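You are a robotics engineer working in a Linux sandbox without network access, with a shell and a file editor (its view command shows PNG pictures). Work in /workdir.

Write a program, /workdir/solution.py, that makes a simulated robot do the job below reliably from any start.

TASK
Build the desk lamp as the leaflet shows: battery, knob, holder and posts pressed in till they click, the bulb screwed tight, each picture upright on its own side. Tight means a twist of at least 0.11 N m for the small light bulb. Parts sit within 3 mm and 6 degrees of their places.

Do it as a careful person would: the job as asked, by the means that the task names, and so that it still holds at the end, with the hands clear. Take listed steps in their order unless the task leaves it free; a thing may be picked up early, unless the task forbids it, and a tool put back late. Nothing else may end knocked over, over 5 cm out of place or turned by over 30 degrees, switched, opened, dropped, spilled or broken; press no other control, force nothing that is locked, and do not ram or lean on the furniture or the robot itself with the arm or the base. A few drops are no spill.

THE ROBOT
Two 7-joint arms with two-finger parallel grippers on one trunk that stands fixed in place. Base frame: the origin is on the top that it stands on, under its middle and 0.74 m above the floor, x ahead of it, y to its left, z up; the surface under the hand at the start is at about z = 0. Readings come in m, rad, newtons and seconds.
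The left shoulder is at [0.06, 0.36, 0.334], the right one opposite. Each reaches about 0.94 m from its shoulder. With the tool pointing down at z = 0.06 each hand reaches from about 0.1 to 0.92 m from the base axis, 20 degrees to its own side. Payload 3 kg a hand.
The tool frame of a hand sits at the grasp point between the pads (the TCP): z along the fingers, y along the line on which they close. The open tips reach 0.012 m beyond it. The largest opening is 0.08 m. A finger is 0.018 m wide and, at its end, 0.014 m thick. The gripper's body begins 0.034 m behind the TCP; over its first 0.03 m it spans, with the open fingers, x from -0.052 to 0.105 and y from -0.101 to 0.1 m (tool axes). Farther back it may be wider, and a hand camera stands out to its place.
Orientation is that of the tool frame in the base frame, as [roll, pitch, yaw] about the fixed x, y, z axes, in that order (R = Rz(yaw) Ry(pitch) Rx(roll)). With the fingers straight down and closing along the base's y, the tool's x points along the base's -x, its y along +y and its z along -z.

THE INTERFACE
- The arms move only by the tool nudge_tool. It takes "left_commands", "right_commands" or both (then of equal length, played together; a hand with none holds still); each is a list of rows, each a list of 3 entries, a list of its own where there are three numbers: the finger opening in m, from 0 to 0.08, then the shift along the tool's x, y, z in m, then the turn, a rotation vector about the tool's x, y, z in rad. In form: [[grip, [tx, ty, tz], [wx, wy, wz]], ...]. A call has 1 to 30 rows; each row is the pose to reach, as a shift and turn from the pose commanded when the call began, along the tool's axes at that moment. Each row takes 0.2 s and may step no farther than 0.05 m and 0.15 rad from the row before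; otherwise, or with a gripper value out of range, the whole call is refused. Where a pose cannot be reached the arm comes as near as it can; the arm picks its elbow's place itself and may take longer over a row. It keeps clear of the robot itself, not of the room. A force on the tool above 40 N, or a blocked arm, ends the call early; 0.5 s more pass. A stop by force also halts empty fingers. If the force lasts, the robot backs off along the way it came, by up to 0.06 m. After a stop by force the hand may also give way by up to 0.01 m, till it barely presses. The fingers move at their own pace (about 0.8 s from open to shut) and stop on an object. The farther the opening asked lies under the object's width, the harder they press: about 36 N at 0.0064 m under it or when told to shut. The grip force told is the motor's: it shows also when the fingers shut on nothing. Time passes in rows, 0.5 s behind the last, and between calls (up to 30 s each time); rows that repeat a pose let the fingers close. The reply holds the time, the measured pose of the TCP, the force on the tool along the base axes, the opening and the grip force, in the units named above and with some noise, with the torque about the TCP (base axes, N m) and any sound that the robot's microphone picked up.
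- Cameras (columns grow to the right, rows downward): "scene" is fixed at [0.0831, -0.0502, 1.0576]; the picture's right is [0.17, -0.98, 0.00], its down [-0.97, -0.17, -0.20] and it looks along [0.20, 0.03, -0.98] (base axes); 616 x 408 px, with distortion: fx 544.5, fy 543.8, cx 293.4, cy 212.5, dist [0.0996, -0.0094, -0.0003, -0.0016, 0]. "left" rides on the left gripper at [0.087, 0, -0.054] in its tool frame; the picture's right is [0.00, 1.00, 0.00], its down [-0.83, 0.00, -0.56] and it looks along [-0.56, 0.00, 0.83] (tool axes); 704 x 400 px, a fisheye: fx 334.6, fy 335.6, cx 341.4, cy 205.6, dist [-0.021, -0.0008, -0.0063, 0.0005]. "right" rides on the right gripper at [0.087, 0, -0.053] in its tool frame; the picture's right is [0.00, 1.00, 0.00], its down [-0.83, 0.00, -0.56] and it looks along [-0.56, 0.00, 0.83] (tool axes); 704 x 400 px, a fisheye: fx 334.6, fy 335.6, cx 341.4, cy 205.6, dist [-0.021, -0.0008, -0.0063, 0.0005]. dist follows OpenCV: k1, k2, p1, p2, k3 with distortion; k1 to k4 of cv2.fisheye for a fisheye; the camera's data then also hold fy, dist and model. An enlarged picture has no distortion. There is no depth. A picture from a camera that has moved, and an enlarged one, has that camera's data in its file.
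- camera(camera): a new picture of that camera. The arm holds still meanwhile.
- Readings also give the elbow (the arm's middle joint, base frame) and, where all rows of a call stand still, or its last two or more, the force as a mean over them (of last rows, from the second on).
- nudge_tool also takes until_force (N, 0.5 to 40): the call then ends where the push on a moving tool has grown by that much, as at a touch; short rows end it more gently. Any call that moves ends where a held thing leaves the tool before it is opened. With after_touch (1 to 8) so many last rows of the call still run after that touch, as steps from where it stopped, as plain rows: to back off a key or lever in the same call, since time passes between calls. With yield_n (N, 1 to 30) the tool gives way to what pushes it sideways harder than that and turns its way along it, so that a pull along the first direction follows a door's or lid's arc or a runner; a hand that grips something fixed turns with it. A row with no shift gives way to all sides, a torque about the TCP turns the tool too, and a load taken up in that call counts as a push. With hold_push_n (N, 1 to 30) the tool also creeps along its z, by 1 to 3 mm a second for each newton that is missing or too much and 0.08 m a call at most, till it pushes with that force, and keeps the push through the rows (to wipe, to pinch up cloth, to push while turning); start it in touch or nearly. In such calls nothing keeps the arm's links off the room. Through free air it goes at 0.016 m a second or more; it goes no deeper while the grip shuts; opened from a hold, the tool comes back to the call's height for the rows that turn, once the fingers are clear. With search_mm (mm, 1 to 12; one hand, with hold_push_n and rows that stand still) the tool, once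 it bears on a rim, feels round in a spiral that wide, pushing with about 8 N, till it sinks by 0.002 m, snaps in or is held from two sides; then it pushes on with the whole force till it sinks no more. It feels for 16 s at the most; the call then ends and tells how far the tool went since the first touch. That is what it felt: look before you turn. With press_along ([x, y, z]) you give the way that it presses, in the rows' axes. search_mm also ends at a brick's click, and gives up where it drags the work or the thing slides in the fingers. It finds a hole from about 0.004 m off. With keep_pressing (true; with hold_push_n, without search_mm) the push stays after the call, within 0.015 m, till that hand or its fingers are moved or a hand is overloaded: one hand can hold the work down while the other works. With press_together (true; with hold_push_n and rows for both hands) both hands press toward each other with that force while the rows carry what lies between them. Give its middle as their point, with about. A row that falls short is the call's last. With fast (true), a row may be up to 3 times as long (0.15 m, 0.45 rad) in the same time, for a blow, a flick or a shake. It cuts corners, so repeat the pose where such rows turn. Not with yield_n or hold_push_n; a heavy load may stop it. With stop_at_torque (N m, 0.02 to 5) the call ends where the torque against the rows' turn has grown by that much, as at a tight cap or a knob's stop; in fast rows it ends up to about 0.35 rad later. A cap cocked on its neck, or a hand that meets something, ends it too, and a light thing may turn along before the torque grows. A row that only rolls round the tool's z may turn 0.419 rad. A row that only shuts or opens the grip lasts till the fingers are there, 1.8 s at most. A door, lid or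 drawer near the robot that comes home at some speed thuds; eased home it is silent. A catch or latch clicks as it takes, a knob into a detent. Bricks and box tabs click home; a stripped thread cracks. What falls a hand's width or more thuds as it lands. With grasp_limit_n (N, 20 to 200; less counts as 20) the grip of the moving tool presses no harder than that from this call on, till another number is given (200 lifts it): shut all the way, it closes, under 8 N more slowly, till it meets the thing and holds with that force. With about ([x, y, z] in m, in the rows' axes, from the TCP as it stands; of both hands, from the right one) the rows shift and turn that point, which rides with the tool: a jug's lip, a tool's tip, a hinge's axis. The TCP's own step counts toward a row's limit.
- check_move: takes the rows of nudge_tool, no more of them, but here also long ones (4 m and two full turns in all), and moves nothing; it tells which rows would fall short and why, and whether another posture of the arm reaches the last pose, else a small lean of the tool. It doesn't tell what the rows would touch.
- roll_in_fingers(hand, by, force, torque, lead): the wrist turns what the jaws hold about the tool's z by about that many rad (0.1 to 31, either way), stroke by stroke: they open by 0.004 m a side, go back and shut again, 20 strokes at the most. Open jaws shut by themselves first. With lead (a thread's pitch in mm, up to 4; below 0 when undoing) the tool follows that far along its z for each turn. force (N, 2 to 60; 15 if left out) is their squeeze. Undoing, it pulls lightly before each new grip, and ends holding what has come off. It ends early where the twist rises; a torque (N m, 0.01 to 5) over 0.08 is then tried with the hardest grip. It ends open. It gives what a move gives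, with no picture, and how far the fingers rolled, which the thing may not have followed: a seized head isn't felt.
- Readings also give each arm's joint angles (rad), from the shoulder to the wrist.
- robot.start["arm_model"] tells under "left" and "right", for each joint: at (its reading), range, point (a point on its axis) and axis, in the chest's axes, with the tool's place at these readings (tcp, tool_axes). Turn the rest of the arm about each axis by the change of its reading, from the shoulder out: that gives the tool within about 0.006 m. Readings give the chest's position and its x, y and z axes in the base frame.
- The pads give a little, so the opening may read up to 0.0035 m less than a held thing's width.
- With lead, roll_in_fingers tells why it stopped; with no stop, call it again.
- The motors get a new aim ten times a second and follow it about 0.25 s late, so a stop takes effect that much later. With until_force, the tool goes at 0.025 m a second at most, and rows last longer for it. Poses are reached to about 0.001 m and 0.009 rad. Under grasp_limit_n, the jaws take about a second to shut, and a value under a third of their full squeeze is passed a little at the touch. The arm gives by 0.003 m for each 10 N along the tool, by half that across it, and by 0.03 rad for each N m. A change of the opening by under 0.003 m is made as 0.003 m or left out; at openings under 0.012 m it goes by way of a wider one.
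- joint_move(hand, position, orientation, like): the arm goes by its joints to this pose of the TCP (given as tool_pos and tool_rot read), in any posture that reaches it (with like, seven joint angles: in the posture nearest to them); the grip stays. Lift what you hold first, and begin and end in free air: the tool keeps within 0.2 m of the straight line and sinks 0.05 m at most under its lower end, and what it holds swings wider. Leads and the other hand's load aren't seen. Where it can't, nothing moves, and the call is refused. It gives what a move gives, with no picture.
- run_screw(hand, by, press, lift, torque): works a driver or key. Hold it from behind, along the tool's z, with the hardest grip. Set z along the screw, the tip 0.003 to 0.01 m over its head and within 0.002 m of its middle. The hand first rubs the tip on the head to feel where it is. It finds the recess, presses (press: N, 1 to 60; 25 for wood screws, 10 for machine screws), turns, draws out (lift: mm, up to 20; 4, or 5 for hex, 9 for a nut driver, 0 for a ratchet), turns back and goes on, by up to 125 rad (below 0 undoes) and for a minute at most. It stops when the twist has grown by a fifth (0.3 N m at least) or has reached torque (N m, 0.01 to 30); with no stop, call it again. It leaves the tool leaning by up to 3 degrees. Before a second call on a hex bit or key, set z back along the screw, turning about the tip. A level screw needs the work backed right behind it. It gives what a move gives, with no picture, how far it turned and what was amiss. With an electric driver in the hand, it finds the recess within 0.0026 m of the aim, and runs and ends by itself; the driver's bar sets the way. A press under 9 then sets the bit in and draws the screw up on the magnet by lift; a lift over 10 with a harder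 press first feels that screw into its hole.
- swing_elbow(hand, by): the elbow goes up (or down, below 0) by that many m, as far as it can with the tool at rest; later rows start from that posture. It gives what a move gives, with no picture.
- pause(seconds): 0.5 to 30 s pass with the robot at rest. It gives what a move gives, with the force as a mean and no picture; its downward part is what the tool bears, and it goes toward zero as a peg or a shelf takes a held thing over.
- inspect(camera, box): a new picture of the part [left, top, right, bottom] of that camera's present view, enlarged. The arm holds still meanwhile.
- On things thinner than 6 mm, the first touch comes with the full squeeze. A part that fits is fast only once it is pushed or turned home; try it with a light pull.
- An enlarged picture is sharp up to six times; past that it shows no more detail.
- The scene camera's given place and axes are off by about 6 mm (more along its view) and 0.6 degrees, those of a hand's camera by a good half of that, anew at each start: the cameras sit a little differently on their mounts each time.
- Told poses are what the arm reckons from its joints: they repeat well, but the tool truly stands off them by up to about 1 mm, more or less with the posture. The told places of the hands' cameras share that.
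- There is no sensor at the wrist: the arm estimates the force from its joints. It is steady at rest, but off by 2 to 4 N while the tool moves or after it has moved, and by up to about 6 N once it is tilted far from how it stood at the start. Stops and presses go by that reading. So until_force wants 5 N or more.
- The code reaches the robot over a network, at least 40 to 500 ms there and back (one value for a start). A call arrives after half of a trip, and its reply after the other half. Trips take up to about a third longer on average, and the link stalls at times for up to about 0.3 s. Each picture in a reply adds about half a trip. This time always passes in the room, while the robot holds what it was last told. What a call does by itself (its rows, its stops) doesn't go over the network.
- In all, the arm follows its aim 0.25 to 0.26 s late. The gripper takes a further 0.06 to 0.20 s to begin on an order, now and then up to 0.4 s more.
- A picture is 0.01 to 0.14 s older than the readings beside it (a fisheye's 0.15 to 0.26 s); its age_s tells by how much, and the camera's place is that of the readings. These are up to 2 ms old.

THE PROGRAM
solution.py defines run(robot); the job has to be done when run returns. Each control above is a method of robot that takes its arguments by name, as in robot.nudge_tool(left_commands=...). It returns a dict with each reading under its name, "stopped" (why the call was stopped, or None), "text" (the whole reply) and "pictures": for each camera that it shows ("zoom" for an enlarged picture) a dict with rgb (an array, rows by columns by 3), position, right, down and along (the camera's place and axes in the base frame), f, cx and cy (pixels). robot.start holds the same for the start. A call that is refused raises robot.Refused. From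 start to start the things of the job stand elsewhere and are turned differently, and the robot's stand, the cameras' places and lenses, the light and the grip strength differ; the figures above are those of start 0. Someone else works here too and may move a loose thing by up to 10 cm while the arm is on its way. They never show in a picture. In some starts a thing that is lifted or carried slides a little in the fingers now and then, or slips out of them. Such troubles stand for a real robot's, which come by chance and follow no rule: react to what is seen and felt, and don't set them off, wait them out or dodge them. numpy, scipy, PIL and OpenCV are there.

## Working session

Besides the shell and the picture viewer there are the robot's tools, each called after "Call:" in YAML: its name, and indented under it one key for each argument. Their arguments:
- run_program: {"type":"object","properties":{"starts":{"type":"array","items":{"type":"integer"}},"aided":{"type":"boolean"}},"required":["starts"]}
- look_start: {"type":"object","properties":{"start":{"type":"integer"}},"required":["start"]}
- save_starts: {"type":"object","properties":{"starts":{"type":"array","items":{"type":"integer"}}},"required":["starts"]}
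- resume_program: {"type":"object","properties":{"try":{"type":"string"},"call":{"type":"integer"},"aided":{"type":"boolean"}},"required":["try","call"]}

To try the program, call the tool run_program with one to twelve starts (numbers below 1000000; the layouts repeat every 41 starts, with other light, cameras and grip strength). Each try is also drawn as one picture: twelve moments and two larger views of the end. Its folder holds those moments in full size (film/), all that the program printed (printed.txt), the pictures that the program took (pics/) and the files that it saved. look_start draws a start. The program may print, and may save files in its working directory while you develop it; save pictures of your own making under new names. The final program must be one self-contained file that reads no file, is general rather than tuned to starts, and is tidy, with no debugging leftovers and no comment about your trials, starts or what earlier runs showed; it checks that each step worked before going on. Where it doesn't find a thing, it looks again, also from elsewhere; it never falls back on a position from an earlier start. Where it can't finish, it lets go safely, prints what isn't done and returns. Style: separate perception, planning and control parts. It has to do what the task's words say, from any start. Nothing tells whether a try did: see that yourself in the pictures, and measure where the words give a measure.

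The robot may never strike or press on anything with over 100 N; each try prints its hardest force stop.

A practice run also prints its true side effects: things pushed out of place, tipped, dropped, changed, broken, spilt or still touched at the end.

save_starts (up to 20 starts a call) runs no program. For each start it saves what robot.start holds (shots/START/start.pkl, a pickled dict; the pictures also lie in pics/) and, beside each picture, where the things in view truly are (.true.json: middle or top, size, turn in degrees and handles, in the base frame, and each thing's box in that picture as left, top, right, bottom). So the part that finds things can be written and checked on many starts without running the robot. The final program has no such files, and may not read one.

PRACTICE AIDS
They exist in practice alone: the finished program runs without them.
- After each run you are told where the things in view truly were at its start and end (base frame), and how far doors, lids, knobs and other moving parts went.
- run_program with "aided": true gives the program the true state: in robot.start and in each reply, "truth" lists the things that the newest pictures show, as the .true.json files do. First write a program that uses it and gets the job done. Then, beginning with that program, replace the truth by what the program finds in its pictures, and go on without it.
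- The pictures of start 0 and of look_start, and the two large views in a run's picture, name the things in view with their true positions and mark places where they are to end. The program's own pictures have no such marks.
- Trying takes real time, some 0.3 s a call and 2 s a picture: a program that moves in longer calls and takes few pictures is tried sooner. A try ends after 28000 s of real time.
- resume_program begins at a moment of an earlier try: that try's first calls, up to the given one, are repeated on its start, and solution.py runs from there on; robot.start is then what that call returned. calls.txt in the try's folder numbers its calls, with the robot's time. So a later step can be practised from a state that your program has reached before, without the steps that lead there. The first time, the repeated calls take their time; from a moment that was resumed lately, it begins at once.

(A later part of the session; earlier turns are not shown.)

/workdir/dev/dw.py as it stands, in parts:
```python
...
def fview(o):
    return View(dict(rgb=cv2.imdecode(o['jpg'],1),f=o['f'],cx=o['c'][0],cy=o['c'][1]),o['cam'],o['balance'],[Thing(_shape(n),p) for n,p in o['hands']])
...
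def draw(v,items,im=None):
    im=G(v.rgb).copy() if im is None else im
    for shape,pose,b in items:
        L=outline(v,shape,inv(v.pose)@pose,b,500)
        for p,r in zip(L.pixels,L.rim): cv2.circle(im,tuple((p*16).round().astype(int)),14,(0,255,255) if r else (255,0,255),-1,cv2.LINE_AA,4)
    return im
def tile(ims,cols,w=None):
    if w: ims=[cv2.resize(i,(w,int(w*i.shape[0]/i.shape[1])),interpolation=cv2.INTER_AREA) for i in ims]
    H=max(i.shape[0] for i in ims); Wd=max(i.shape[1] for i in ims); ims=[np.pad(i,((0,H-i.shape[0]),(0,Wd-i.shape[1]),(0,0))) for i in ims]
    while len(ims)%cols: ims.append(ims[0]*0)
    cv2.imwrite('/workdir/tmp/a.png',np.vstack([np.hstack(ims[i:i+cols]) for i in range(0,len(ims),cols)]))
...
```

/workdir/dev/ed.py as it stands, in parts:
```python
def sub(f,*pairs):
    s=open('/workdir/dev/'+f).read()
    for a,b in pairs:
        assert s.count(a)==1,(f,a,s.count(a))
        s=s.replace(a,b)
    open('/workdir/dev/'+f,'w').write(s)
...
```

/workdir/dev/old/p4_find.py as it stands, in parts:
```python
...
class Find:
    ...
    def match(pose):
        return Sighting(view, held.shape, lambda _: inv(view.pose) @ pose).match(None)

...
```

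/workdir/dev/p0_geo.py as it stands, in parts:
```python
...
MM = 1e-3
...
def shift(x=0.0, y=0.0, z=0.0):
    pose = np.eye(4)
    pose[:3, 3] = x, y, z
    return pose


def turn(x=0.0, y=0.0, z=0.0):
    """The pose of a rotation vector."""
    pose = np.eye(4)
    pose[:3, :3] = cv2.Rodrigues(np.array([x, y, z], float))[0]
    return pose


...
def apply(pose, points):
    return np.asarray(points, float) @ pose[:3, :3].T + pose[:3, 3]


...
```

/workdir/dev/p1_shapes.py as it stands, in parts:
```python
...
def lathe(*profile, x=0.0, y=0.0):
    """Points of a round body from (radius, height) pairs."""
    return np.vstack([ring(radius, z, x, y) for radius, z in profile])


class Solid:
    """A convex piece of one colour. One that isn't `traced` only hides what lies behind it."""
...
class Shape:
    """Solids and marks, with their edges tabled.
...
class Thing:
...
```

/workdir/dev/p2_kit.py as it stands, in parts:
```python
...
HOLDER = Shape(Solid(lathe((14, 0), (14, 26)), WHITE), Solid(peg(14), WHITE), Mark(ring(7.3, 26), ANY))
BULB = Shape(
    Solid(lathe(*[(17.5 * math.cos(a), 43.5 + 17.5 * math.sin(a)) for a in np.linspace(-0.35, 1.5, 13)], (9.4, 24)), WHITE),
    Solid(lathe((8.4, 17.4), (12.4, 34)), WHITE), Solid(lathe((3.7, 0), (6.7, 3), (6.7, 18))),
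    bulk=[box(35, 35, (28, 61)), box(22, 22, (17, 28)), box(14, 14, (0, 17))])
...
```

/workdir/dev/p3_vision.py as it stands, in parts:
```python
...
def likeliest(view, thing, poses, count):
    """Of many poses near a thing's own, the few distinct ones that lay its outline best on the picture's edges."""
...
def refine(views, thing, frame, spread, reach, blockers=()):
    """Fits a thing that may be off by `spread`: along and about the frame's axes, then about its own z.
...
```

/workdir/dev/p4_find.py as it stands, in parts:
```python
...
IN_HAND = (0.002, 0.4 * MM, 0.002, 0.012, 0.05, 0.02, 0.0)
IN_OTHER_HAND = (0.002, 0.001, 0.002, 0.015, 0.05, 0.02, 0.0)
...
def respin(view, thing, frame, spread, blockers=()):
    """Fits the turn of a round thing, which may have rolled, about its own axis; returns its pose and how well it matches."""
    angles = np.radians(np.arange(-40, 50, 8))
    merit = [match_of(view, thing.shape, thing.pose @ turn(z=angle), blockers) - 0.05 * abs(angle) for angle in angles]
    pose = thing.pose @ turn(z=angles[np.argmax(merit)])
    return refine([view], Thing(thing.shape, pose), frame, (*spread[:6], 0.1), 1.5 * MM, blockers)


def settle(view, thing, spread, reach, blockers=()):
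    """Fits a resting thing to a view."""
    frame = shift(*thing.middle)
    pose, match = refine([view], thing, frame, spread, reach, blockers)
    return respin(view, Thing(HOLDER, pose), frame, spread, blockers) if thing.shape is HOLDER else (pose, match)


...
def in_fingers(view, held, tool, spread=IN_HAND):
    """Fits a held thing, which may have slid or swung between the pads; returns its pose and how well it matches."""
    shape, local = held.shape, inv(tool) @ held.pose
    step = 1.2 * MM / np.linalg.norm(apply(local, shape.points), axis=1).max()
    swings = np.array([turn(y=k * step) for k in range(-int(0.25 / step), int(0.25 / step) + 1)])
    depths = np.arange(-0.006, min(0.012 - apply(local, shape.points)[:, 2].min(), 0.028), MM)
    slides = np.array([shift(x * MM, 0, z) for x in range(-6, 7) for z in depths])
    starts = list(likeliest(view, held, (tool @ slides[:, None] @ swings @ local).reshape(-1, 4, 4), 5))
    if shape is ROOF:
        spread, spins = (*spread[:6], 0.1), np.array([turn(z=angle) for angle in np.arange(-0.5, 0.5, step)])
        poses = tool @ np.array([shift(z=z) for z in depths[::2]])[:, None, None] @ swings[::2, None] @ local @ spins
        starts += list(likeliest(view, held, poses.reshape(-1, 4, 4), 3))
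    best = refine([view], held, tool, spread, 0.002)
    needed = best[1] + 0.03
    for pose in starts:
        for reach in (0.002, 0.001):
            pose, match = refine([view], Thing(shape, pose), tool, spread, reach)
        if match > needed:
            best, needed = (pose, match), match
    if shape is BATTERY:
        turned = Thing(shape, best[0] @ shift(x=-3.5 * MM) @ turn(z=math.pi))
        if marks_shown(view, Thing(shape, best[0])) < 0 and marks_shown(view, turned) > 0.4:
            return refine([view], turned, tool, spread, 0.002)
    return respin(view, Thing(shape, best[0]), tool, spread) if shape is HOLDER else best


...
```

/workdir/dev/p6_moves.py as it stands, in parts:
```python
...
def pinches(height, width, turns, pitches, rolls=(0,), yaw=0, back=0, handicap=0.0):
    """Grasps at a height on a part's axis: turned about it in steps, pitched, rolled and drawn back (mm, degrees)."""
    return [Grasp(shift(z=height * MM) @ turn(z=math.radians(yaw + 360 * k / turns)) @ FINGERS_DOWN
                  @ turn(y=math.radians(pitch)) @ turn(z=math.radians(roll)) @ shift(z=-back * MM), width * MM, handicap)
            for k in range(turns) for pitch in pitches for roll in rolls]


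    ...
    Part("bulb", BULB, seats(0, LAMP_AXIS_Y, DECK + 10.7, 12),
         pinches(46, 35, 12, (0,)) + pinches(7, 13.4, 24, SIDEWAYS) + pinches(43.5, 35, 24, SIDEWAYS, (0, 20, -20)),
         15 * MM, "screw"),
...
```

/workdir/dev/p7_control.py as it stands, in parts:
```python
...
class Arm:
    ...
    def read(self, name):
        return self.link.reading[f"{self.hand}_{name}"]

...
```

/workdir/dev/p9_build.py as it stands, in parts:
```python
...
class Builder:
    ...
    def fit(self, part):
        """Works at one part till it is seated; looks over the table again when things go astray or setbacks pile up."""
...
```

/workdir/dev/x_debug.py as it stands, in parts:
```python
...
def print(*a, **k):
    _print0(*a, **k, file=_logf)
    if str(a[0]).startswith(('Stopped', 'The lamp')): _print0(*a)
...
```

```bash
cd /workdir/dev; cat p3_vision.py; cat refit.py; cat dw.py | head -60
```

```text
# ======================================================================================
# Perception: pictures, their colours, and fitting shapes to them
# ======================================================================================

# Mean and spread of log(red / green), log(blue / green) and log brightness, each less the table's.
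TINTS = [(TABLE, (0.0, -0.01, -0.05), (0.035, 0.06, 0.4)), (TABLE, (0.05, -0.08, -0.4), (0.04, 0.06, 0.3)),
         (WHITE, (0.14, 0.07, 0.25), (0.045, 0.08, 0.4)), (WOOD, (0.33, -0.25, -0.05), (0.07, 0.09, 0.4)),
         (DARK, (0.14, 0.08, -1.0), (0.08, 0.15, 0.25)), (DARK, (0.3, -0.15, -1.6), (0.2, 0.3, 0.4)),
         (RED, (1.1, 0.0, -0.6), (0.3, 0.12, 0.5)), (BLUE, (-0.3, 0.6, -0.5), (0.2, 0.17, 0.5)),
         (GREEN, (-0.6, -0.68, -0.3), (0.2, 0.15, 0.5)), (YELLOW, (0.35, -1.3, -0.4), (0.12, 0.4, 0.6))]


def contrast(change):
    """The size of a change in red, green and blue; a change of hue counts for more than one of brightness."""
    return np.sqrt(change.mean(-1) ** 2 + 4 * change.var(-1))


class View:
    """An enlarged (distortion-free) picture with the pose of its camera: x right, y down, z ahead.

    `balance` is the table's tint in this camera; `hands` are the robot's own parts that may be in the way."""

    def __init__(self, picture, pose, balance=None, hands=()):
        self.rgb, self.pose, self.hands = picture["rgb"], pose, list(hands)
        self.f, self.centre = picture["f"], np.array([picture["cx"], picture["cy"]])
        self.size = np.array(self.rgb.shape[1::-1])
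        self._blurred = {}
        self.balance = self._table_tint() if balance is None else balance

    def blurred(self, sigma):
        if sigma not in self._blurred:
            self._blurred[sigma] = cv2.GaussianBlur(self.rgb.astype(np.float32), (0, 0), sigma)
        return self._blurred[sigma]

    def _tints(self):
        red, green, blue = np.log(self.blurred(1.5) + 4).transpose(2, 0, 1)
        return np.stack([red - green, blue - green, (red + green + blue) / 3])

    def _table_tint(self):
        tints = self._tints()[:, ::4, ::4].reshape(3, -1)
        return np.median(tints[:, tints[0] < np.percentile(tints[0], 55)], axis=1)

    @cached_property
    def colours(self):
        tints = self._tints()
        cost = [sum(((t - float(zero + m)) / s) ** 2 + 2 * math.log(s) for t, zero, m, s in zip(tints, self.balance, mean, spread))
                for _, mean, spread in TINTS]
        return np.array([colour for colour, _, _ in TINTS], np.uint8)[np.argmin(cost, axis=0)]

    def edge_maps(self, width):
        """For normals at 0, 45, 90 and 135 degrees: how clear an edge lies within about `width` px of each pixel."""
        image, maps = np.log(self.blurred(1.5) + 12), []
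        down, across = np.gradient(image, axis=(0, 1))
        for angle in np.arange(4) * math.pi / 4:
            slope = contrast(math.cos(angle) * across + math.sin(angle) * down)
            near = cv2.dilate(slope ** 2 / (slope ** 2 + 0.02 ** 2), np.ones((int(width) | 1,) * 2, np.uint8))
            maps.append(cv2.GaussianBlur(near, (0, 0), width / 2))
        return np.array(maps)

    def colours_at(self, pixels):
        x, y = np.moveaxis(np.clip(pixels.round().astype(int), 0, self.size - 1), -1, 0)
        return self.colours[y, x]

    def pixels(self, points):
        """Where points given in the camera's frame appear."""
        return self.f * points[..., :2] / np.maximum(points[..., 2:], 1e-3) + self.centre

    def shows(self, pixels, border=3):
        return ((pixels > border) & (pixels < self.size - 1 - border)).all(-1)

    def hidden(self, points, things):
        """Which of the points (room frame) lie behind one of the things or the hands."""
        return np.any([thing.hides(self.pose[:3, 3], points) for thing in [*things, *self.hands]], axis=0)

    def flattened(self, centre, count, pitch, things=()):
        """The colours on a level grid of 2 * count + 1 points a side, rows along y.

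        It holds ANY where tall things are in the way, and where low ones account for the colour."""
        steps = np.arange(-count, count + 1) * pitch
        points = centre + np.stack([*np.meshgrid(steps, steps), np.zeros((len(steps),) * 2)], -1).reshape(-1, 3)
        pixels = self.pixels(apply(inv(self.pose), points))
        colours, seen = self.colours_at(pixels), self.shows(pixels)
        for thing in [*things, *self.hands]:
            doubted = seen & ((colours == thing.shape.main_colour) | (thing.corners[:, 2].max() > 0.05))
            seen[doubted] = ~thing.hides(self.pose[:3, 3], points[doubted])
        return np.where(seen, colours, ANY).reshape(len(steps), -1)


class Evidence:
    """What a view shows beyond the known things, on a coarse grid of its pixels."""

    STEP = 4

    def __init__(self, view, known):
        self.view, self.known, self.colours = view, known, view.colours[::self.STEP, ::self.STEP].ravel()
        brightness, red = view.blurred(1.5)[::self.STEP, ::self.STEP].sum(-1).ravel(), self.colours == RED
        self.colours = np.where(red & (brightness < 0.45 * np.percentile(np.r_[brightness[red], 0], 60)), DARK, self.colours)
        pixels = np.stack(np.meshgrid(*[np.arange(0, size, self.STEP) for size in view.size]), -1)
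        self.columns, rays = pixels.shape[1], (pixels.reshape(-1, 2) - view.centre) / view.f
        far = apply(view.pose, np.c_[rays, np.ones(len(rays))])
        self.depth, self.expected = np.ones(len(rays)), np.full(len(rays), TABLE)
        for thing in [*known, *view.hands]:
            entries = thing.entries(view.pose[:3, 3], far)
            nearer = np.flatnonzero(entries.min(1) < self.depth)
            self.depth[nearer] = entries[nearer].min(1)
            self.expected[nearer] = np.array([solid.colour for solid in thing.shape.solids])[entries[nearer].argmin(1)]

    def votes(self, points, allowed):
        """For points in the room, each with the colours it may show: 1 where it shows one, -1 where not, 0 where it is hidden.

        A colour that a known thing accounts for counts for less."""
        seen = apply(inv(self.view.pose), points)
        pixels = self.view.pixels(seen)
        x, y = np.moveaxis((np.clip(pixels, 0, self.view.size - self.STEP) / self.STEP).round().astype(int), -1, 0)
        at = y * self.columns + x
        colours = self.colours[at]
        votes = np.where(allowed[np.arange(len(allowed)), colours], np.where(colours == self.expected[at], 0.4, 1), -1)
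        return votes * (self.view.shows(pixels) & (seen[..., 2] < self.depth[at] + 0.005))

    def support(self, shape, poses):
        """How well the colours bear a shape out at each of the poses, from -1 to 1, and how much its marks add to that."""
        points, facing, allowed = shape.probes
        votes = self.votes(points @ poses[:, :3, :3].transpose(0, 2, 1) + poses[:, None, :3, 3], allowed)
        eyes = unit(np.einsum("ni,nij->nj", self.view.pose[:3, 3] - poses[:, :3, 3], poses[:, :3, :3]))
        on_mark = facing.any(1)
        marks = (votes * (eyes @ facing.T > 0.2)).sum(1) / max(on_mark.sum() / max(len(np.unique(facing, axis=0)) - 1, 1), 1)
        body = votes[:, ~on_mark]
        return body.sum(1) / (0.7 * (body != 0).sum(1) + 0.3 * body.shape[1]), marks


@dataclass
class Outline:
    """Samples of a shape's visible edges: in the shape's frame, in the picture, and what lies inside them."""
    points: np.ndarray
    pixels: np.ndarray
    normals: np.ndarray
    edge: np.ndarray
    colour: np.ndarray
    rim: np.ndarray

    @property
    def weights(self):
        """What each sample counts for in a match: more on the rim, and more if its direction is rare."""
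        weight = np.where(self.rim, 1, 0.3)
        weight = weight / ((self.normals @ self.normals.T) ** 8 @ weight + 10)
        return weight / (weight.sum() + 0.1)


def outline(view, shape, pose, blockers=(), count=400):
    """The outline of a shape whose pose is given in the camera's frame."""
    eye = inv(pose)[:3, 3]
    a, b = shape.edges[:, 0], shape.edges[:, 1]
    front = np.einsum("ij,ikj->ik", eye - a, shape.edges[:, 2:]) > 0
    rim = front[:, 0] != front[:, 1]
    edges = np.flatnonzero(rim | (front[:, 0] & shape.sharp))
    ends = view.pixels(apply(pose, shape.edges[edges, :2]))
    length = np.minimum(np.linalg.norm(ends[:, 1] - ends[:, 0], axis=1), 3000)
    total = np.cumsum(length)
    at = np.arange(1, total[-1], min(max(total[-1] / count, 2.5), 12))
    which = np.searchsorted(total, at)
    edge = edges[which]
    points = b[edge] + ((total[which] - at) / length[which])[:, None] * (a[edge] - b[edge])
    seen = apply(pose, points)
    pixels = view.pixels(seen)
    keep = view.shows(pixels) & (seen[:, 2] > 0.02)
    keep[keep] = ~shape.hides(eye, points[keep]) & ~view.hidden(apply(view.pose, seen[keep]), blockers)
    edge, points, pixels = edge[keep], points[keep], pixels[keep]
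    along = unit(view.pixels(apply(pose, points + 1e-4 * unit(b[edge] - a[edge]))) - pixels)
    normals = along[:, ::-1] * (1, -1)
    inward = view.pixels(apply(pose, points + 1e-4 * unit(shape.inside[edge] - points))) - pixels
    normals *= np.where((inward * normals).sum(1) > 0, -1, 1)[:, None]
    return Outline(points, pixels, normals, edge, shape.colour[edge], rim[edge])


def find_edges(view, line, reach):
    """For each sample of an outline: how far outward the picture's edge lies (px), and how clear it is."""
    step = max(1.0, reach / 8)
    steps = np.arange(-math.ceil(reach / step) - 3, math.ceil(reach / step) + 4) * step
    image = view.blurred(0.7 if step < 2 else 1.5 if step < 4 else 3.0)
    places = line.pixels[:, None] + steps[:, None] * line.normals[:, None]
    sideways = 2 * step * line.normals[:, None, ::-1] * (1, -1)
    profile = sum(cv2.remap(image, (places + k * sideways).astype(np.float32), None, cv2.INTER_LINEAR,
                            borderMode=cv2.BORDER_REPLICATE) for k in (-1, 0, 1)) / 3
    slope = contrast((profile[:, 2:] - profile[:, :-2]) / (profile.mean((1, 2), keepdims=True) + 12))
    before, here, after = slope[:, 1:-3], slope[:, 2:-2], slope[:, 3:-1]
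    own = (view.colours_at(places) == line.colour[:, None]) | (line.colour == ANY)[:, None]
    suits = np.where(own[:, :-6], 1, 0.4) * np.where(own[:, 6:] & line.rim[:, None], 0.6, 1)
    clear = suits * here ** 2 / (here ** 2 + 0.05 ** 2) * ((here >= before) & (here > after))
    merit = clear * np.sqrt(here) * np.exp(-0.7 * (steps[3:-3] / reach) ** 2)
    best, rows = merit.argmax(1), np.arange(len(merit))
    before, here, after = before[rows, best], here[rows, best], after[rows, best]
    fine = np.clip(0.5 * (after - before) / np.maximum(2 * here - before - after, 1e-6), -0.5, 0.5)
    return steps[3:-3][best] + fine * step, clear[rows, best]


@dataclass
class Sighting:
    """A shape in a view. `place` gives its pose in the camera's frame for the unknowns of a fit."""
    view: View
    shape: Shape
    place: object
    blockers: list = field(default_factory=list)

    def edges(self, x, reach):
        """The outline, the picture's edges within `reach` (m) of it, and that reach in px."""
        pose = self.place(x)
        line = outline(self.view, self.shape, pose, self.blockers)
        if len(line.points) < 8:
            return None
        window = float(np.clip(reach * self.view.f / apply(pose, line.points)[:, 2].mean(), 2.0, 60.0))
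        return (line, *find_edges(self.view, line, window), window)

    def match(self, x):
        """How well the picture bears the shape out, from 0 to 1."""
        found = self.edges(x, 1.0 * MM)
        if found is None:
            return 0.0
        line, offset, clear, window = found
        return float(line.weights @ (clear / (1 + (offset / (0.5 * window)) ** 4)))


def match_of(view, shape, pose, blockers=()):
    return Sighting(view, shape, lambda _: inv(view.pose) @ pose, blockers).match(None)


def likeliest(view, thing, poses, count):
    """Of many poses near a thing's own, the few distinct ones that lay its outline best on the picture's edges."""
    line = outline(view, thing.shape, inv(view.pose) @ thing.pose, count=250)
    seen = inv(view.pose) @ poses
    pixels = view.pixels(line.points @ seen[:, :3, :3].transpose(0, 2, 1) + seen[:, None, :3, 3])
    x, y = np.moveaxis(np.clip(pixels.round().astype(int), 0, view.size - 1), -1, 0)
    facing = np.round(np.arctan2(*line.normals.T[::-1]) * 4 / math.pi).astype(int) % 4
    scores, best = view.edge_maps(5)[facing, y, x] @ line.weights, []
    for _ in range(count):
        best.append(int(np.argmax(scores)))
        scores[np.abs(pixels - pixels[best[-1]]).max((1, 2), initial=0) < 15] = -1
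    return poses[best]


def adjust(sightings, spread, reaches):
    """Finds the unknowns (zero, give or take `spread`) that lay the sighted shapes on the pictures' edges.

    `reaches` are the distances (m) within which edges are looked for, round by round."""
    spread = np.asarray(spread, float)
    x = np.zeros(len(spread))
    for reach in reaches:
        found = [(s, *edges) for s in sightings if (edges := s.edges(x, reach))]
        for _ in range(3):
            gram, pull = np.diag(spread ** -2), -x / spread ** 2
            for s, line, offset, clear, window in found:
                def miss(at):
                    moved = s.view.pixels(apply(s.place(at), line.points)) - line.pixels
                    return offset - (moved * line.normals).sum(1)
                now = miss(x)
                jac = np.stack([(now - miss(x + d)) * 1e5 for d in 1e-5 * np.eye(len(x))], 1)
                weight = clear * np.where(line.rim, 1, 0.4) / (1 + (now / (0.35 * window)) ** 2) ** 2 / window ** 2
                gram += jac.T @ (jac * weight[:, None])
                pull += jac.T @ (now * weight)
            x = x + np.linalg.solve(gram, pull)
    return x


def narrowing(reach):
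    """Reaches for `adjust`, from the given one down to a fine one."""
    return np.geomspace(reach, 0.45 * MM, 3 + int(math.log(max(reach / MM, 1)) / 0.5))


def refine(views, thing, frame, spread, reach, blockers=()):
    """Fits a thing that may be off by `spread`: along and about the frame's axes, then about its own z.

    Returns its pose and how well it matches."""
    local = inv(frame) @ thing.pose

    def pose(x):
        return frame @ step_pose(x[:6]) @ local @ turn(z=x[6])

    sightings = [Sighting(view, thing.shape, lambda x, back=inv(view.pose): back @ pose(x), blockers) for view in views]
    x = adjust(sightings, np.maximum(spread, 1e-6), narrowing(reach))
    return pose(x), max(s.match(x) for s in sightings)


def silhouette(view, thing, centre, count, pitch):
    """The thing's colours as they would show on the grid of `View.flattened`; TABLE beside it."""
    eye, out = view.pose[:3, 3], np.full((2 * count + 1,) * 2, TABLE, np.uint8)
    for piece in thing.shape.pieces:
        rays = apply(thing.pose, piece.points) - eye
        if isinstance(piece, Mark) and rays[0] @ thing.pose[:3, :3] @ piece.normal > 0:
            continue
        level = eye[:2] + rays[:, :2] * (centre[2] - eye[2]) / np.minimum(rays[:, 2:], -0.02)
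        corners = (16 * ((level - centre[:2]) / pitch + count)).round().astype(np.int32)
        cv2.fillPoly(out, [corners if isinstance(piece, Mark) else cv2.convexHull(corners)], piece.colour, cv2.LINE_8, 4)
    return out


def search(view, shape, stances, around, radius, blockers=()):
    """Slides the shape, in each stance (a pose at the origin), over the picture near a place.

    Returns (score, pose) for each stance, best first; a score of 1 means that all colours agree."""
    pitch = max(shape.radius / 40, radius / 70, 0.6 * MM)
    count, slide = int(1.45 * shape.radius / pitch) + 4, int(radius / pitch)
    maps, found = {}, []
    for stance in stances:
        middle = apply(stance, shape.middle)
        centre = np.array([*around[:2], round(min(middle[2], 0.02), 2)])
        if centre[2] not in maps:
            flat = view.flattened(centre, count + slide, pitch, blockers)
            maps[centre[2]] = {c: np.where(flat == ANY, 0.4, flat == c).astype(np.float32) for c in shape.colours}
        pose = shift(*(centre - middle)[:2]) @ stance
        drawn = silhouette(view, Thing(shape, pose), centre, count, pitch)
        body = (drawn != TABLE).astype(np.uint8)
        halo = cv2.dilate(body, np.ones((9, 9), np.uint8)) - body
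        areas = {c: max(int((drawn == c).sum()), 1) for c in maps[centre[2]]}
        score = 0
        for colour, area in areas.items():
            weights = (drawn == colour) * area ** -0.3 / sum(a ** 0.7 for a in areas.values())
            weights = weights - (colour == shape.main_colour) * 0.8 * halo / max(halo.sum(), 1)
            score = score + cv2.matchTemplate(maps[centre[2]][colour], weights.astype(np.float32), cv2.TM_CCORR)
        _, best, _, at = cv2.minMaxLoc(score)
        found.append((best, shift(*(np.array(at) - slide) * pitch) @ pose))
    return sorted(found, key=lambda f: -f[0])
# usage: refit.py SHAPE runs...   -> redo the recorded fits with the present code and compare with the truth
import sys; a=sys.argv; sys.argv=['x']
exec(open('/workdir/dev/cmp.py').read().split("def cmp")[0].replace("import sys; a=sys.argv; sys.argv=['x']",""))
def refit(o):
    S=_shape(o['shape']); v=fview(o); th=Thing(S,o['prior'])
    if o['who']=='gauge': return in_fingers(v,th,o['frame'])
    if o['who']=='taker': return in_fingers(v,th,o['frame'],IN_OTHER_HAND)
    if o['who']=='confirm': return in_seat(v,th,fblock(o))
    return settle(v,th,o['spread'],o['reach'],fblock(o))
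if __name__=='__main__':
  for run in a[2:]:
    F=fits(run); T=dict(truths(run)); print(run)
    for n,o in F.items():
        if o['shape']!=a[1]: continue
        S=_shape(o['shape']); c=[t for t in T.get(o['call'],[]) if t['name']==NAMES[a[1]]]
        if not c: continue
        pose,m=refit(o); t=min(c,key=lambda t:np.linalg.norm(np.array(t['centre'])-apply(pose,S.middle)))
        e=lambda P:(P[:3,:3].T@(apply(P,S.middle)-t['centre'])*1e3).round(1)
        print(' ',n,o['who'][:6],'old %.2f'%o['match'],e(o['pose']),'%.0f'%math.degrees(lean_of(o['pose'])),'| new %.2f'%m,e(pose),'%.0f'%math.degrees(lean_of(pose)),'| tilt',t['tilt'])
import pickle,json,sys,time,glob
for _f in ['p0_geo','p1_shapes','p2_kit','p3_vision','p4_find','p5_plan','p6_moves']: exec(open(f'/workdir/dev/{_f}.py').read())
np.set_printoptions(precision=2,suppress=True,linewidth=170)
def _shape(n): return Shape(*[globals()[t](p/MM,c,tr) for t,p,c,tr in n]) if isinstance(n,list) else PANELS[n] if n in PANELS else globals()[n]
def state(path):
    st=pickle.load(open(path,'rb')); C={h:Chain(st['start'],h) for h in HANDS}; W=World([c.shoulder for c in C.values()])
    for n,(s,p) in st['things'].items(): W.put(n,Thing(_shape(s),p),st['carriers'][n])
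    W.right_wall=st['wall']; return W,Tactics(Planner(W,C))
def plot(W,balls=None,f='/workdir/tmp/a.png',k=800):
    im=np.full((int(.9*k),int(1.3*k),3),255,'u1'); px=lambda p:np.c_[(.65-p[:,1])*k,(.82-p[:,0])*k].astype(np.int32)
    for P,b in W.boxes()[2:]:
        c=apply(P,b); cv2.polylines(im,[cv2.convexHull(px(c))],True,(0,0,0) if c[:,2].max()>.05 else (0,140,0),1)
    for n,t in W.things.items(): cv2.putText(im,n,tuple(px(t.middle[None])[0].tolist()),0,.35,(200,0,0))
    if balls is not None:
        for b in balls: cv2.circle(im,tuple(px(b[None,:3])[0].tolist()),int(b[3]*k),(0,0,255),1)
    if f: cv2.imwrite(f,im)
    return im
PART={p.name:p for p in STEPS}
def fits(run):
    out=[]
    with open(f'/workdir/runs/{run}/fits.pkl','rb') as f:
        while True:
            try: out.append(pickle.load(f))
            except EOFError: return {o['n']:o for o in out}
def fview(o):
    return View(dict(rgb=cv2.imdecode(o['jpg'],1),f=o['f'],cx=o['c'][0],cy=o['c'][1]),o['cam'],o['balance'],[Thing(_shape(n),p) for n,p in o['hands']])
def fblock(o): return [Thing(_shape(n),p) for n,p in o['blockers']]
def G(im,gam=.55): return (255*(im[...,::-1]/255.)**gam).astype('u1')
def draw(v,items,im=None):
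    im=G(v.rgb).copy() if im is None else im
    for shape,pose,b in items:
        L=outline(v,shape,inv(v.pose)@pose,b,500)
        for p,r in zip(L.pixels,L.rim): cv2.circle(im,tuple((p*16).round().astype(int)),14,(0,255,255) if r else (255,0,255),-1,cv2.LINE_AA,4)
    return im
def tile(ims,cols,w=None):
    if w: ims=[cv2.resize(i,(w,int(w*i.shape[0]/i.shape[1])),interpolation=cv2.INTER_AREA) for i in ims]
    H=max(i.shape[0] for i in ims); Wd=max(i.shape[1] for i in ims); ims=[np.pad(i,((0,H-i.shape[0]),(0,Wd-i.shape[1]),(0,0))) for i in ims]
    while len(ims)%cols: ims.append(ims[0]*0)
    cv2.imwrite('/workdir/tmp/a.png',np.vstack([np.hstack(ims[i:i+cols]) for i in range(0,len(ims),cols)]))
def show(run,ns,cols=3,w=520):
    F=fits(run); ims=[]
    for n in ns:
        o=F[n]; v=fview(o); im=draw(v,[(_shape(o['shape']),o['pose'],fblock(o))]); cv2.putText(im,'%d %s %.2f'%(n,o['who'],o['match']),(8,28),0,.9,(255,255,255),2); ims.append(im)
    tile(ims,cols,w)
if __name__=='__main__' and len(sys.argv)>2 and sys.argv[0].endswith('dw.py'): show(sys.argv[1],eval(sys.argv[2]),*map(int,sys.argv[3:]))
```

```bash
cd /workdir/dev; sed -n 1,99p p2_kit.py; cat ed.py
```

```text
# ======================================================================================
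# The kit. The base's frame has x toward the knob's side and y toward the back.
# ======================================================================================

DECK = 20.0
LAMP_AXIS_Y = 30.0
POST_HOLES = [(x, LAMP_AXIS_Y + y) for y in (40, -40) for x in (-40, 40)]
CLIP_X, SHAFT_X, CONTROLS_Y = -25.0, 36.0, -58.0
STAND_PLACES = [(x, 35.0, 18.0) for x in (-78, -26, 26, 78)]
RACK_PLACES = [(x, 0.0, 4.0) for x in (-123, -41, 41, 123)]
QUADRANTS = [(s, t) for s in (-1, 1) for t in (-1, 1)]


def clip_walls():
    ends = [box((s * 25, s * 27.5), 32.8, (DECK, 29)) for s in (-1, 1)]
    sides = [box((s * 12, s * 25), (t * 13.9, t * 16.4), (DECK, 29)) for s, t in QUADRANTS]
    return [wall + (CLIP_X, CONTROLS_Y, 0) for wall in ends + sides]


def post_pieces(at=(0, 0, 0)):
    prongs = [np.vstack([box((2 * s, 8 * s), (2 * t, 8 * t), (0, 106)), box((3 * s, 8 * s), (3 * t, 8 * t), (106, 110))])
              for s, t in QUADRANTS]
    return [*[Solid(prong + at, DARK) for prong in prongs], Solid(box(8, 8, (0, 110)) + at, DARK, traced=False),
            Solid(lathe((3, 110), (3, 117.8), (1.8, 119)) + at, DARK)]


def peg(width):
    return np.vstack([square(width, 0), square(width, -9.6), square(width - 2.8, -11)])


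def panel_shape(colour, *half):
    """A panel whose picture is given by the right half of its outline, from the bottom up."""
    rim = np.array([(x, -1.5, z) for x, z in half] + [(-x, -1.5, z) for x, z in half[-2:0:-1]])
    return Shape(Solid(np.vstack([box(71, 3, (3, 109)), box(67, 3, (0, 3))]), WOOD),
                 Mark(rim, colour, traced=False), Mark(rim * (-1, -1, 1), colour, traced=False))


BASE = Shape(
    Solid(box(120, 180, (2.3, DECK)), WOOD),
    *[Mark(square(10.8, DECK, x, y)) for x, y in POST_HOLES], Mark(square(14.8, DECK, 0, LAMP_AXIS_Y)),
    *[Solid(wall, DARK) for wall in clip_walls()],
    Solid(lathe((8, DECK), (8, 24), x=SHAFT_X, y=CONTROLS_Y)),
    Solid(lathe((3, 24), (3, 34), (2, 35), x=SHAFT_X, y=CONTROLS_Y)),
    bulk=[box(120, 180, (0, DECK)), *clip_walls(), box(7, 7, (DECK, 35)) + (SHAFT_X, CONTROLS_Y, 0)])
BATTERY = Shape(
    Solid(rounded(box((-24.25, 20.75), 26.5, (0, 17)), 1.5), BLUE),
    Mark(square(1, 0) * (11.5, 24.5, 0) + (14, 0, 17), WHITE),
    Solid(box((20.75, 24.25), 20, (5, 12)), traced=False))
KNOB = Shape(Solid(lathe((11.8, 0), (11.8, 15), (10.5, 16.5)), RED), Mark(ring(3.3, 0)[::-1], DARK))
HOLDER = Shape(Solid(lathe((14, 0), (14, 26)), WHITE), Solid(peg(14), WHITE), Mark(ring(7.3, 26), ANY))
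BULB = Shape(
    Solid(lathe(*[(17.5 * math.cos(a), 43.5 + 17.5 * math.sin(a)) for a in np.linspace(-0.35, 1.5, 13)], (9.4, 24)), WHITE),
    Solid(lathe((8.4, 17.4), (12.4, 34)), WHITE), Solid(lathe((3.7, 0), (6.7, 3), (6.7, 18))),
    bulk=[box(35, 35, (28, 61)), box(22, 22, (17, 28)), box(14, 14, (0, 17))])
POST = Shape(*post_pieces(), Solid(peg(10), DARK))
PANELS = {
    "tree": panel_shape(GREEN, (0, 17), (5, 17), (5, 27), (26, 27), (11, 49), (20, 49), (7, 69), (14, 69), (0, 91)),
    "rocket": panel_shape(BLUE, (0, 28), (9, 28), (24, 19), (24, 34), (14, 47), (14, 65), (9, 81), (0, 91)),
    "star": panel_shape(YELLOW, (0, 40), (17, 30), (13, 50), (27, 62), (9, 64), (0, 82)),
    "heart": panel_shape(RED, (0, 26), (10, 40), (20, 51), (26, 62), (24, 74), (16, 80), (7, 79), (0, 68))}
ROOF = Shape(
    Solid(box(108, 108, (0, 6)), WOOD),
    *[Mark(ring(3.8, 6, 40 * s, 40 * t), ANY) for s, t in QUADRANTS],
    *[Mark(ring(5, 6, 12 * (s + t), 12 * (s - t)), ANY) for s, t in QUADRANTS],
    Solid(lathe((9, 6), (9, 23), (8, 24)), DARK), bulk=[box(108, 108, (0, 6)), box(18, 18, (6, 24))])

STAND = Shape(Solid(box(200, 110, (0, 18)), WOOD), *[Mark(square(16, 18, x, -30)) for x in (-52, 52)])
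FULL_STAND = Shape(*STAND.pieces, *[Solid(box(16, 16, (0, 110)) + at, DARK) for at in STAND_PLACES], kind=STAND)
RACK = Shape(Solid(box(332, 60, (0, 20)), WOOD))
FULL_RACK = Shape(*RACK.pieces, *[Solid(box(71, 3, (16, 109)) + at, traced=False) for at in RACK_PLACES], kind=RACK)
SHADE = Shape(Solid(box(83, 83, (DECK, 130)) + (0, LAMP_AXIS_Y, 0), traced=False))
LEAFLET = Shape(Solid(box(420, (0, 300), (-3, 0)), WHITE), bulk=[box(420, (-6, 300), (-170, 0))])
LEAFLET_FOOT = Shape(Solid(box(420, (0, 70), (-3, 0)), WHITE))
FINGER = Shape(Solid(box(19, (0, 15), (-8.5, 12))),
               Solid([(x, y, z) for x in (-10, 10) for y, z in ((9, -8), (15, 12), (19, -8), (30, -34), (19, -34))]))
PALM = Shape(Solid(box(48, 208, (-150, -34))), Solid(box((-52, 115), 48, (-95, -40))))


def stances(shape, turns, *tilts, period=2 * math.pi):
    """The ways in which a shape may rest on the table: each tilt, turned in steps about the vertical."""
    rests = [shift(z=-apply(tilt, shape.points)[:, 2].min()) @ tilt for tilt in tilts or [np.eye(4)]]
    return [turn(z=period * k / turns) @ rest for rest in rests for k in range(turns)]


ON_SIDE, ON_HEAD = turn(y=math.pi / 2), turn(x=math.pi)
STANCES = {
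    BASE: stances(BASE, 60), STAND: stances(STAND, 60), RACK: stances(RACK, 45, period=math.pi),
    LEAFLET_FOOT: [turn(z=a - math.pi / 2) @ shift(z=0.006) @ turn(x=math.pi / 3) for a in np.linspace(-0.4, 0.4, 21)],
    BATTERY: stances(BATTERY, 24), KNOB: stances(KNOB, 1), HOLDER: stances(HOLDER, 24, ON_SIDE),
    BULB: stances(BULB, 24, turn(y=1.31)), ROOF: stances(ROOF, 15, period=math.pi / 2)}
# How each part may lie after a fall.
TUMBLES = {
    BATTERY: stances(BATTERY, 24, *[turn(x=k * math.pi / 2) for k in range(4)], turn(y=-math.pi / 2)),
    KNOB: STANCES[KNOB] + stances(KNOB, 1, ON_HEAD) + stances(KNOB, 16, ON_SIDE),
    HOLDER: STANCES[HOLDER] + stances(HOLDER, 3, ON_HEAD, period=math.pi / 2),
    BULB: STANCES[BULB], ROOF: STANCES[ROOF], POST: stances(POST, 48, ON_SIDE),
    **{shape: stances(shape, 48, turn(x=math.pi / 2), ON_SIDE) for shape in PANELS.values()}}
def sub(f,*pairs):
    s=open('/workdir/dev/'+f).read()
    for a,b in pairs:
        assert s.count(a)==1,(f,a,s.count(a))
        s=s.replace(a,b)
    open('/workdir/dev/'+f,'w').write(s)
def cut(f,first,last,new):
    """replace from the text `first` up to (not including) the text `last` (None: the end)"""
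    s=open('/workdir/dev/'+f).read()
    assert s.count(first)==1,(f,first,s.count(first))
    a=s.index(first); b=len(s) if last is None else s.index(last,a+1)
    open('/workdir/dev/'+f,'w').write(s[:a]+new+s[b:])
```

```bash
cd /workdir/dev; cat > /tmp/e1.py <<'EOF'
from ed import *
sub('p2_kit.py',
 ("BULB = Shape(\n    Solid(lathe(*[(17.5 * math.cos(a), 43.5 + 17.5 * math.sin(a))", "BULB = Shape(\n    Solid(lathe(*[(17.5 * math.cos(a), GLOBE + 17.5 * math.sin(a))"),
 ("DECK = 20.0\n", "DECK, GLOBE = 20.0, 43.5\n"))
sub('p6_moves.py', ("pinches(43.5, 35, 24", "pinches(GLOBE, 35, 24"))
sub('p4_find.py',
 ('def settle(view', '''def retilt(view, bulb, tool, spread):
    """Fits the tilt of a bulb that is held by its globe, which the pads don't square up; returns its pose and match."""
    globe, angles = shift(z=GLOBE * MM), np.arange(-0.3, 0.31, 0.025)
    poses = bulb.pose @ globe @ np.array([turn(a, b) for a in angles for b in angles]) @ inv(globe)
    fits = [refine([view], Thing(BULB, pose), tool, (*spread[:3], 0.05, 0.05, 0.05, 0.0), 1.5 * MM)
            for pose in (bulb.pose, *likeliest(view, bulb, poses, 3))]
    return max(fits, key=lambda fit: fit[1])


def settle(view'''),
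 ('''    return respin(view, Thing(shape, best[0]), tool, spread) if shape is HOLDER else best
''', '''    if shape is BULB and np.linalg.norm(apply(local, (0, 0, GLOBE * MM))) < 0.012:
        tilted = retilt(view, Thing(shape, best[0]), tool, spread)
        return tilted if tilted[1] > best[1] + 0.02 else best
    return respin(view, Thing(shape, best[0]), tool, spread) if shape is HOLDER else best
'''))
EOF
PYTHONPATH=. python3 /tmp/e1.py
cat > t_bulb.py <<'EOF'
import sys; A=sys.argv[1:]; sys.argv=['x']
exec(open('dw.py').read().split("if __name__")[0])
ims=[]
for run in A:
    F=fits(run)
    for n,o in F.items():
        if o['shape']!='BULB' or o['who'] not in('gauge','taker'): continue
        loc=inv(o['frame'])@o['prior']
        if np.linalg.norm(apply(loc,(0,0,.0435)))>.012: continue
        v=fview(o); t0=time.process_time(); p,m=in_fingers(v,Thing(BULB,o['prior']),o['frame'],IN_HAND if o['who']=='gauge' else IN_OTHER_HAND)
        d=(inv(o['frame'])@p-inv(o['frame'])@o['pose'])[:3,3]*1e3
        print(run[4:],n,o['who'],'%.2f -> %.2f'%(o['match'],m),'tip moved',d.round(1),'%.1fs'%(time.process_time()-t0),flush=True)
        if np.linalg.norm(d)>1 and len(ims)<12:
            im=draw(v,[(BULB,p,[])]); cv2.putText(im,'%s %d %.2f'%(run,n,m),(8,28),0,.9,(255,255,255),2); ims.append(im)
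if ims: tile(ims,4,400)
EOF
OMP_NUM_THREADS=1 python3 t_bulb.py $(cd ../runs; ls -d 041_*) | cut -c1-100
```

```text
start32 47 gauge 0.65 -> 0.65 tip moved [-0. -0.  0.] 0.6s
start32 49 gauge 0.72 -> 0.71 tip moved [ 0. -0. -0.] 0.6s
start33 41 gauge 0.70 -> 0.70 tip moved [-0. -0.  0.] 0.6s
start33 43 gauge 0.68 -> 0.67 tip moved [-0. -0.  0.] 0.6s
start34 45 gauge 0.83 -> 0.81 tip moved [ 0. -0. -0.] 0.6s
start34 51 gauge 0.61 -> 0.76 tip moved [ 1.9  3.2 -0.2] 0.6s
start34 53 gauge 0.61 -> 0.72 tip moved [ 2.   3.1 -0.2] 0.6s
start35 36 gauge 0.75 -> 0.73 tip moved [ 0.  0. -0.] 0.6s
start35 48 gauge 0.48 -> 0.61 tip moved [-0.2 -2.1 -0. ] 0.6s
start35 50 gauge 0.47 -> 0.57 tip moved [-0.6 -2.1 -0. ] 0.6s
start36 52 gauge 0.67 -> 0.66 tip moved [-0.  0.  0.] 0.6s
start36 54 gauge 0.70 -> 0.70 tip moved [-0. -0. -0.] 0.6s
start37 46 gauge 0.72 -> 0.71 tip moved [-0.  0. -0.] 0.6s
start37 48 gauge 0.69 -> 0.68 tip moved [ 0.  0. -0.] 0.6s
start38 50 gauge 0.74 -> 0.74 tip moved [-0. -0. -0.] 0.6s
start38 52 gauge 0.72 -> 0.71 tip moved [-0.  0. -0.] 0.6s
start39 45 gauge 0.70 -> 0.69 tip moved [ 0. -0. -0.] 0.6s
start39 47 gauge 0.71 -> 0.71 tip moved [ 0.  0. -0.] 0.6s
start40 41 gauge 0.61 -> 0.76 tip moved [ 8.9 -3.7  0.8] 0.6s
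start40 43 gauge 0.65 -> 0.81 tip moved [ 8.7 -3.8  0.7] 0.6s
start40 45 gauge 0.65 -> 0.81 tip moved [ 8.8 -3.9  0.7] 0.6s
start40 47 gauge 0.63 -> 0.81 tip moved [ 8.7 -4.1  0.7] 0.6s
start40 49 gauge 0.63 -> 0.81 tip moved [ 9.2 -4.   0.8] 0.6s
start40 51 gauge 0.63 -> 0.80 tip moved [ 8.9 -4.3  0.7] 0.6s
start40 53 gauge 0.62 -> 0.80 tip moved [ 8.8 -4.2  0.6] 0.6s
start40 55 gauge 0.62 -> 0.76 tip moved [ 8.8 -4.6  0.6] 0.6s
start40 57 gauge 0.59 -> 0.70 tip moved [ 9.2 -4.6  0.7] 0.6s
start40 58 gauge 0.39 -> 0.50 tip moved [ 8.8 -5.1  0.7] 0.6s
start40 59 gauge 0.43 -> 0.46 tip moved [ 2.1 -8.6  4.2] 0.5s
start40 60 gauge 0.43 -> 0.46 tip moved [ 10.2 -12.7   7.9] 0.5s
start40 61 gauge 0.43 -> 0.45 tip moved [ 0.1 -0.  -0. ] 0.5s
start40 62 gauge 0.37 -> 0.53 tip moved [-3.5 -4.8 -0.1] 0.6s
start40 63 gauge 0.37 -> 0.44 tip moved [-13.4  -4.9   3.5] 0.6s
start40 64 gauge 0.36 -> 0.37 tip moved [ 0.7  0.  -0.5] 0.6s
start40 75 gauge 0.82 -> 0.82 tip moved [-0. -0.  0.] 0.6s
start40 77 gauge 0.83 -> 0.82 tip moved [-0.  0. -0.] 0.6s
start65 45 gauge 0.66 -> 0.65 tip moved [-0.  0. -0.] 0.6s
start65 47 gauge 0.61 -> 0.62 tip moved [ 0. -0.  0.] 0.6s
start70 41 gauge 0.66 -> 0.65 tip moved [ 0. -0. -0.] 0.6s
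start70 47 gauge 0.59 -> 0.67 tip moved [ 0.  -1.2 -0. ] 0.6s
start70 49 gauge 0.59 -> 0.65 tip moved [-0.8 -1.1  0.1] 0.6s
```

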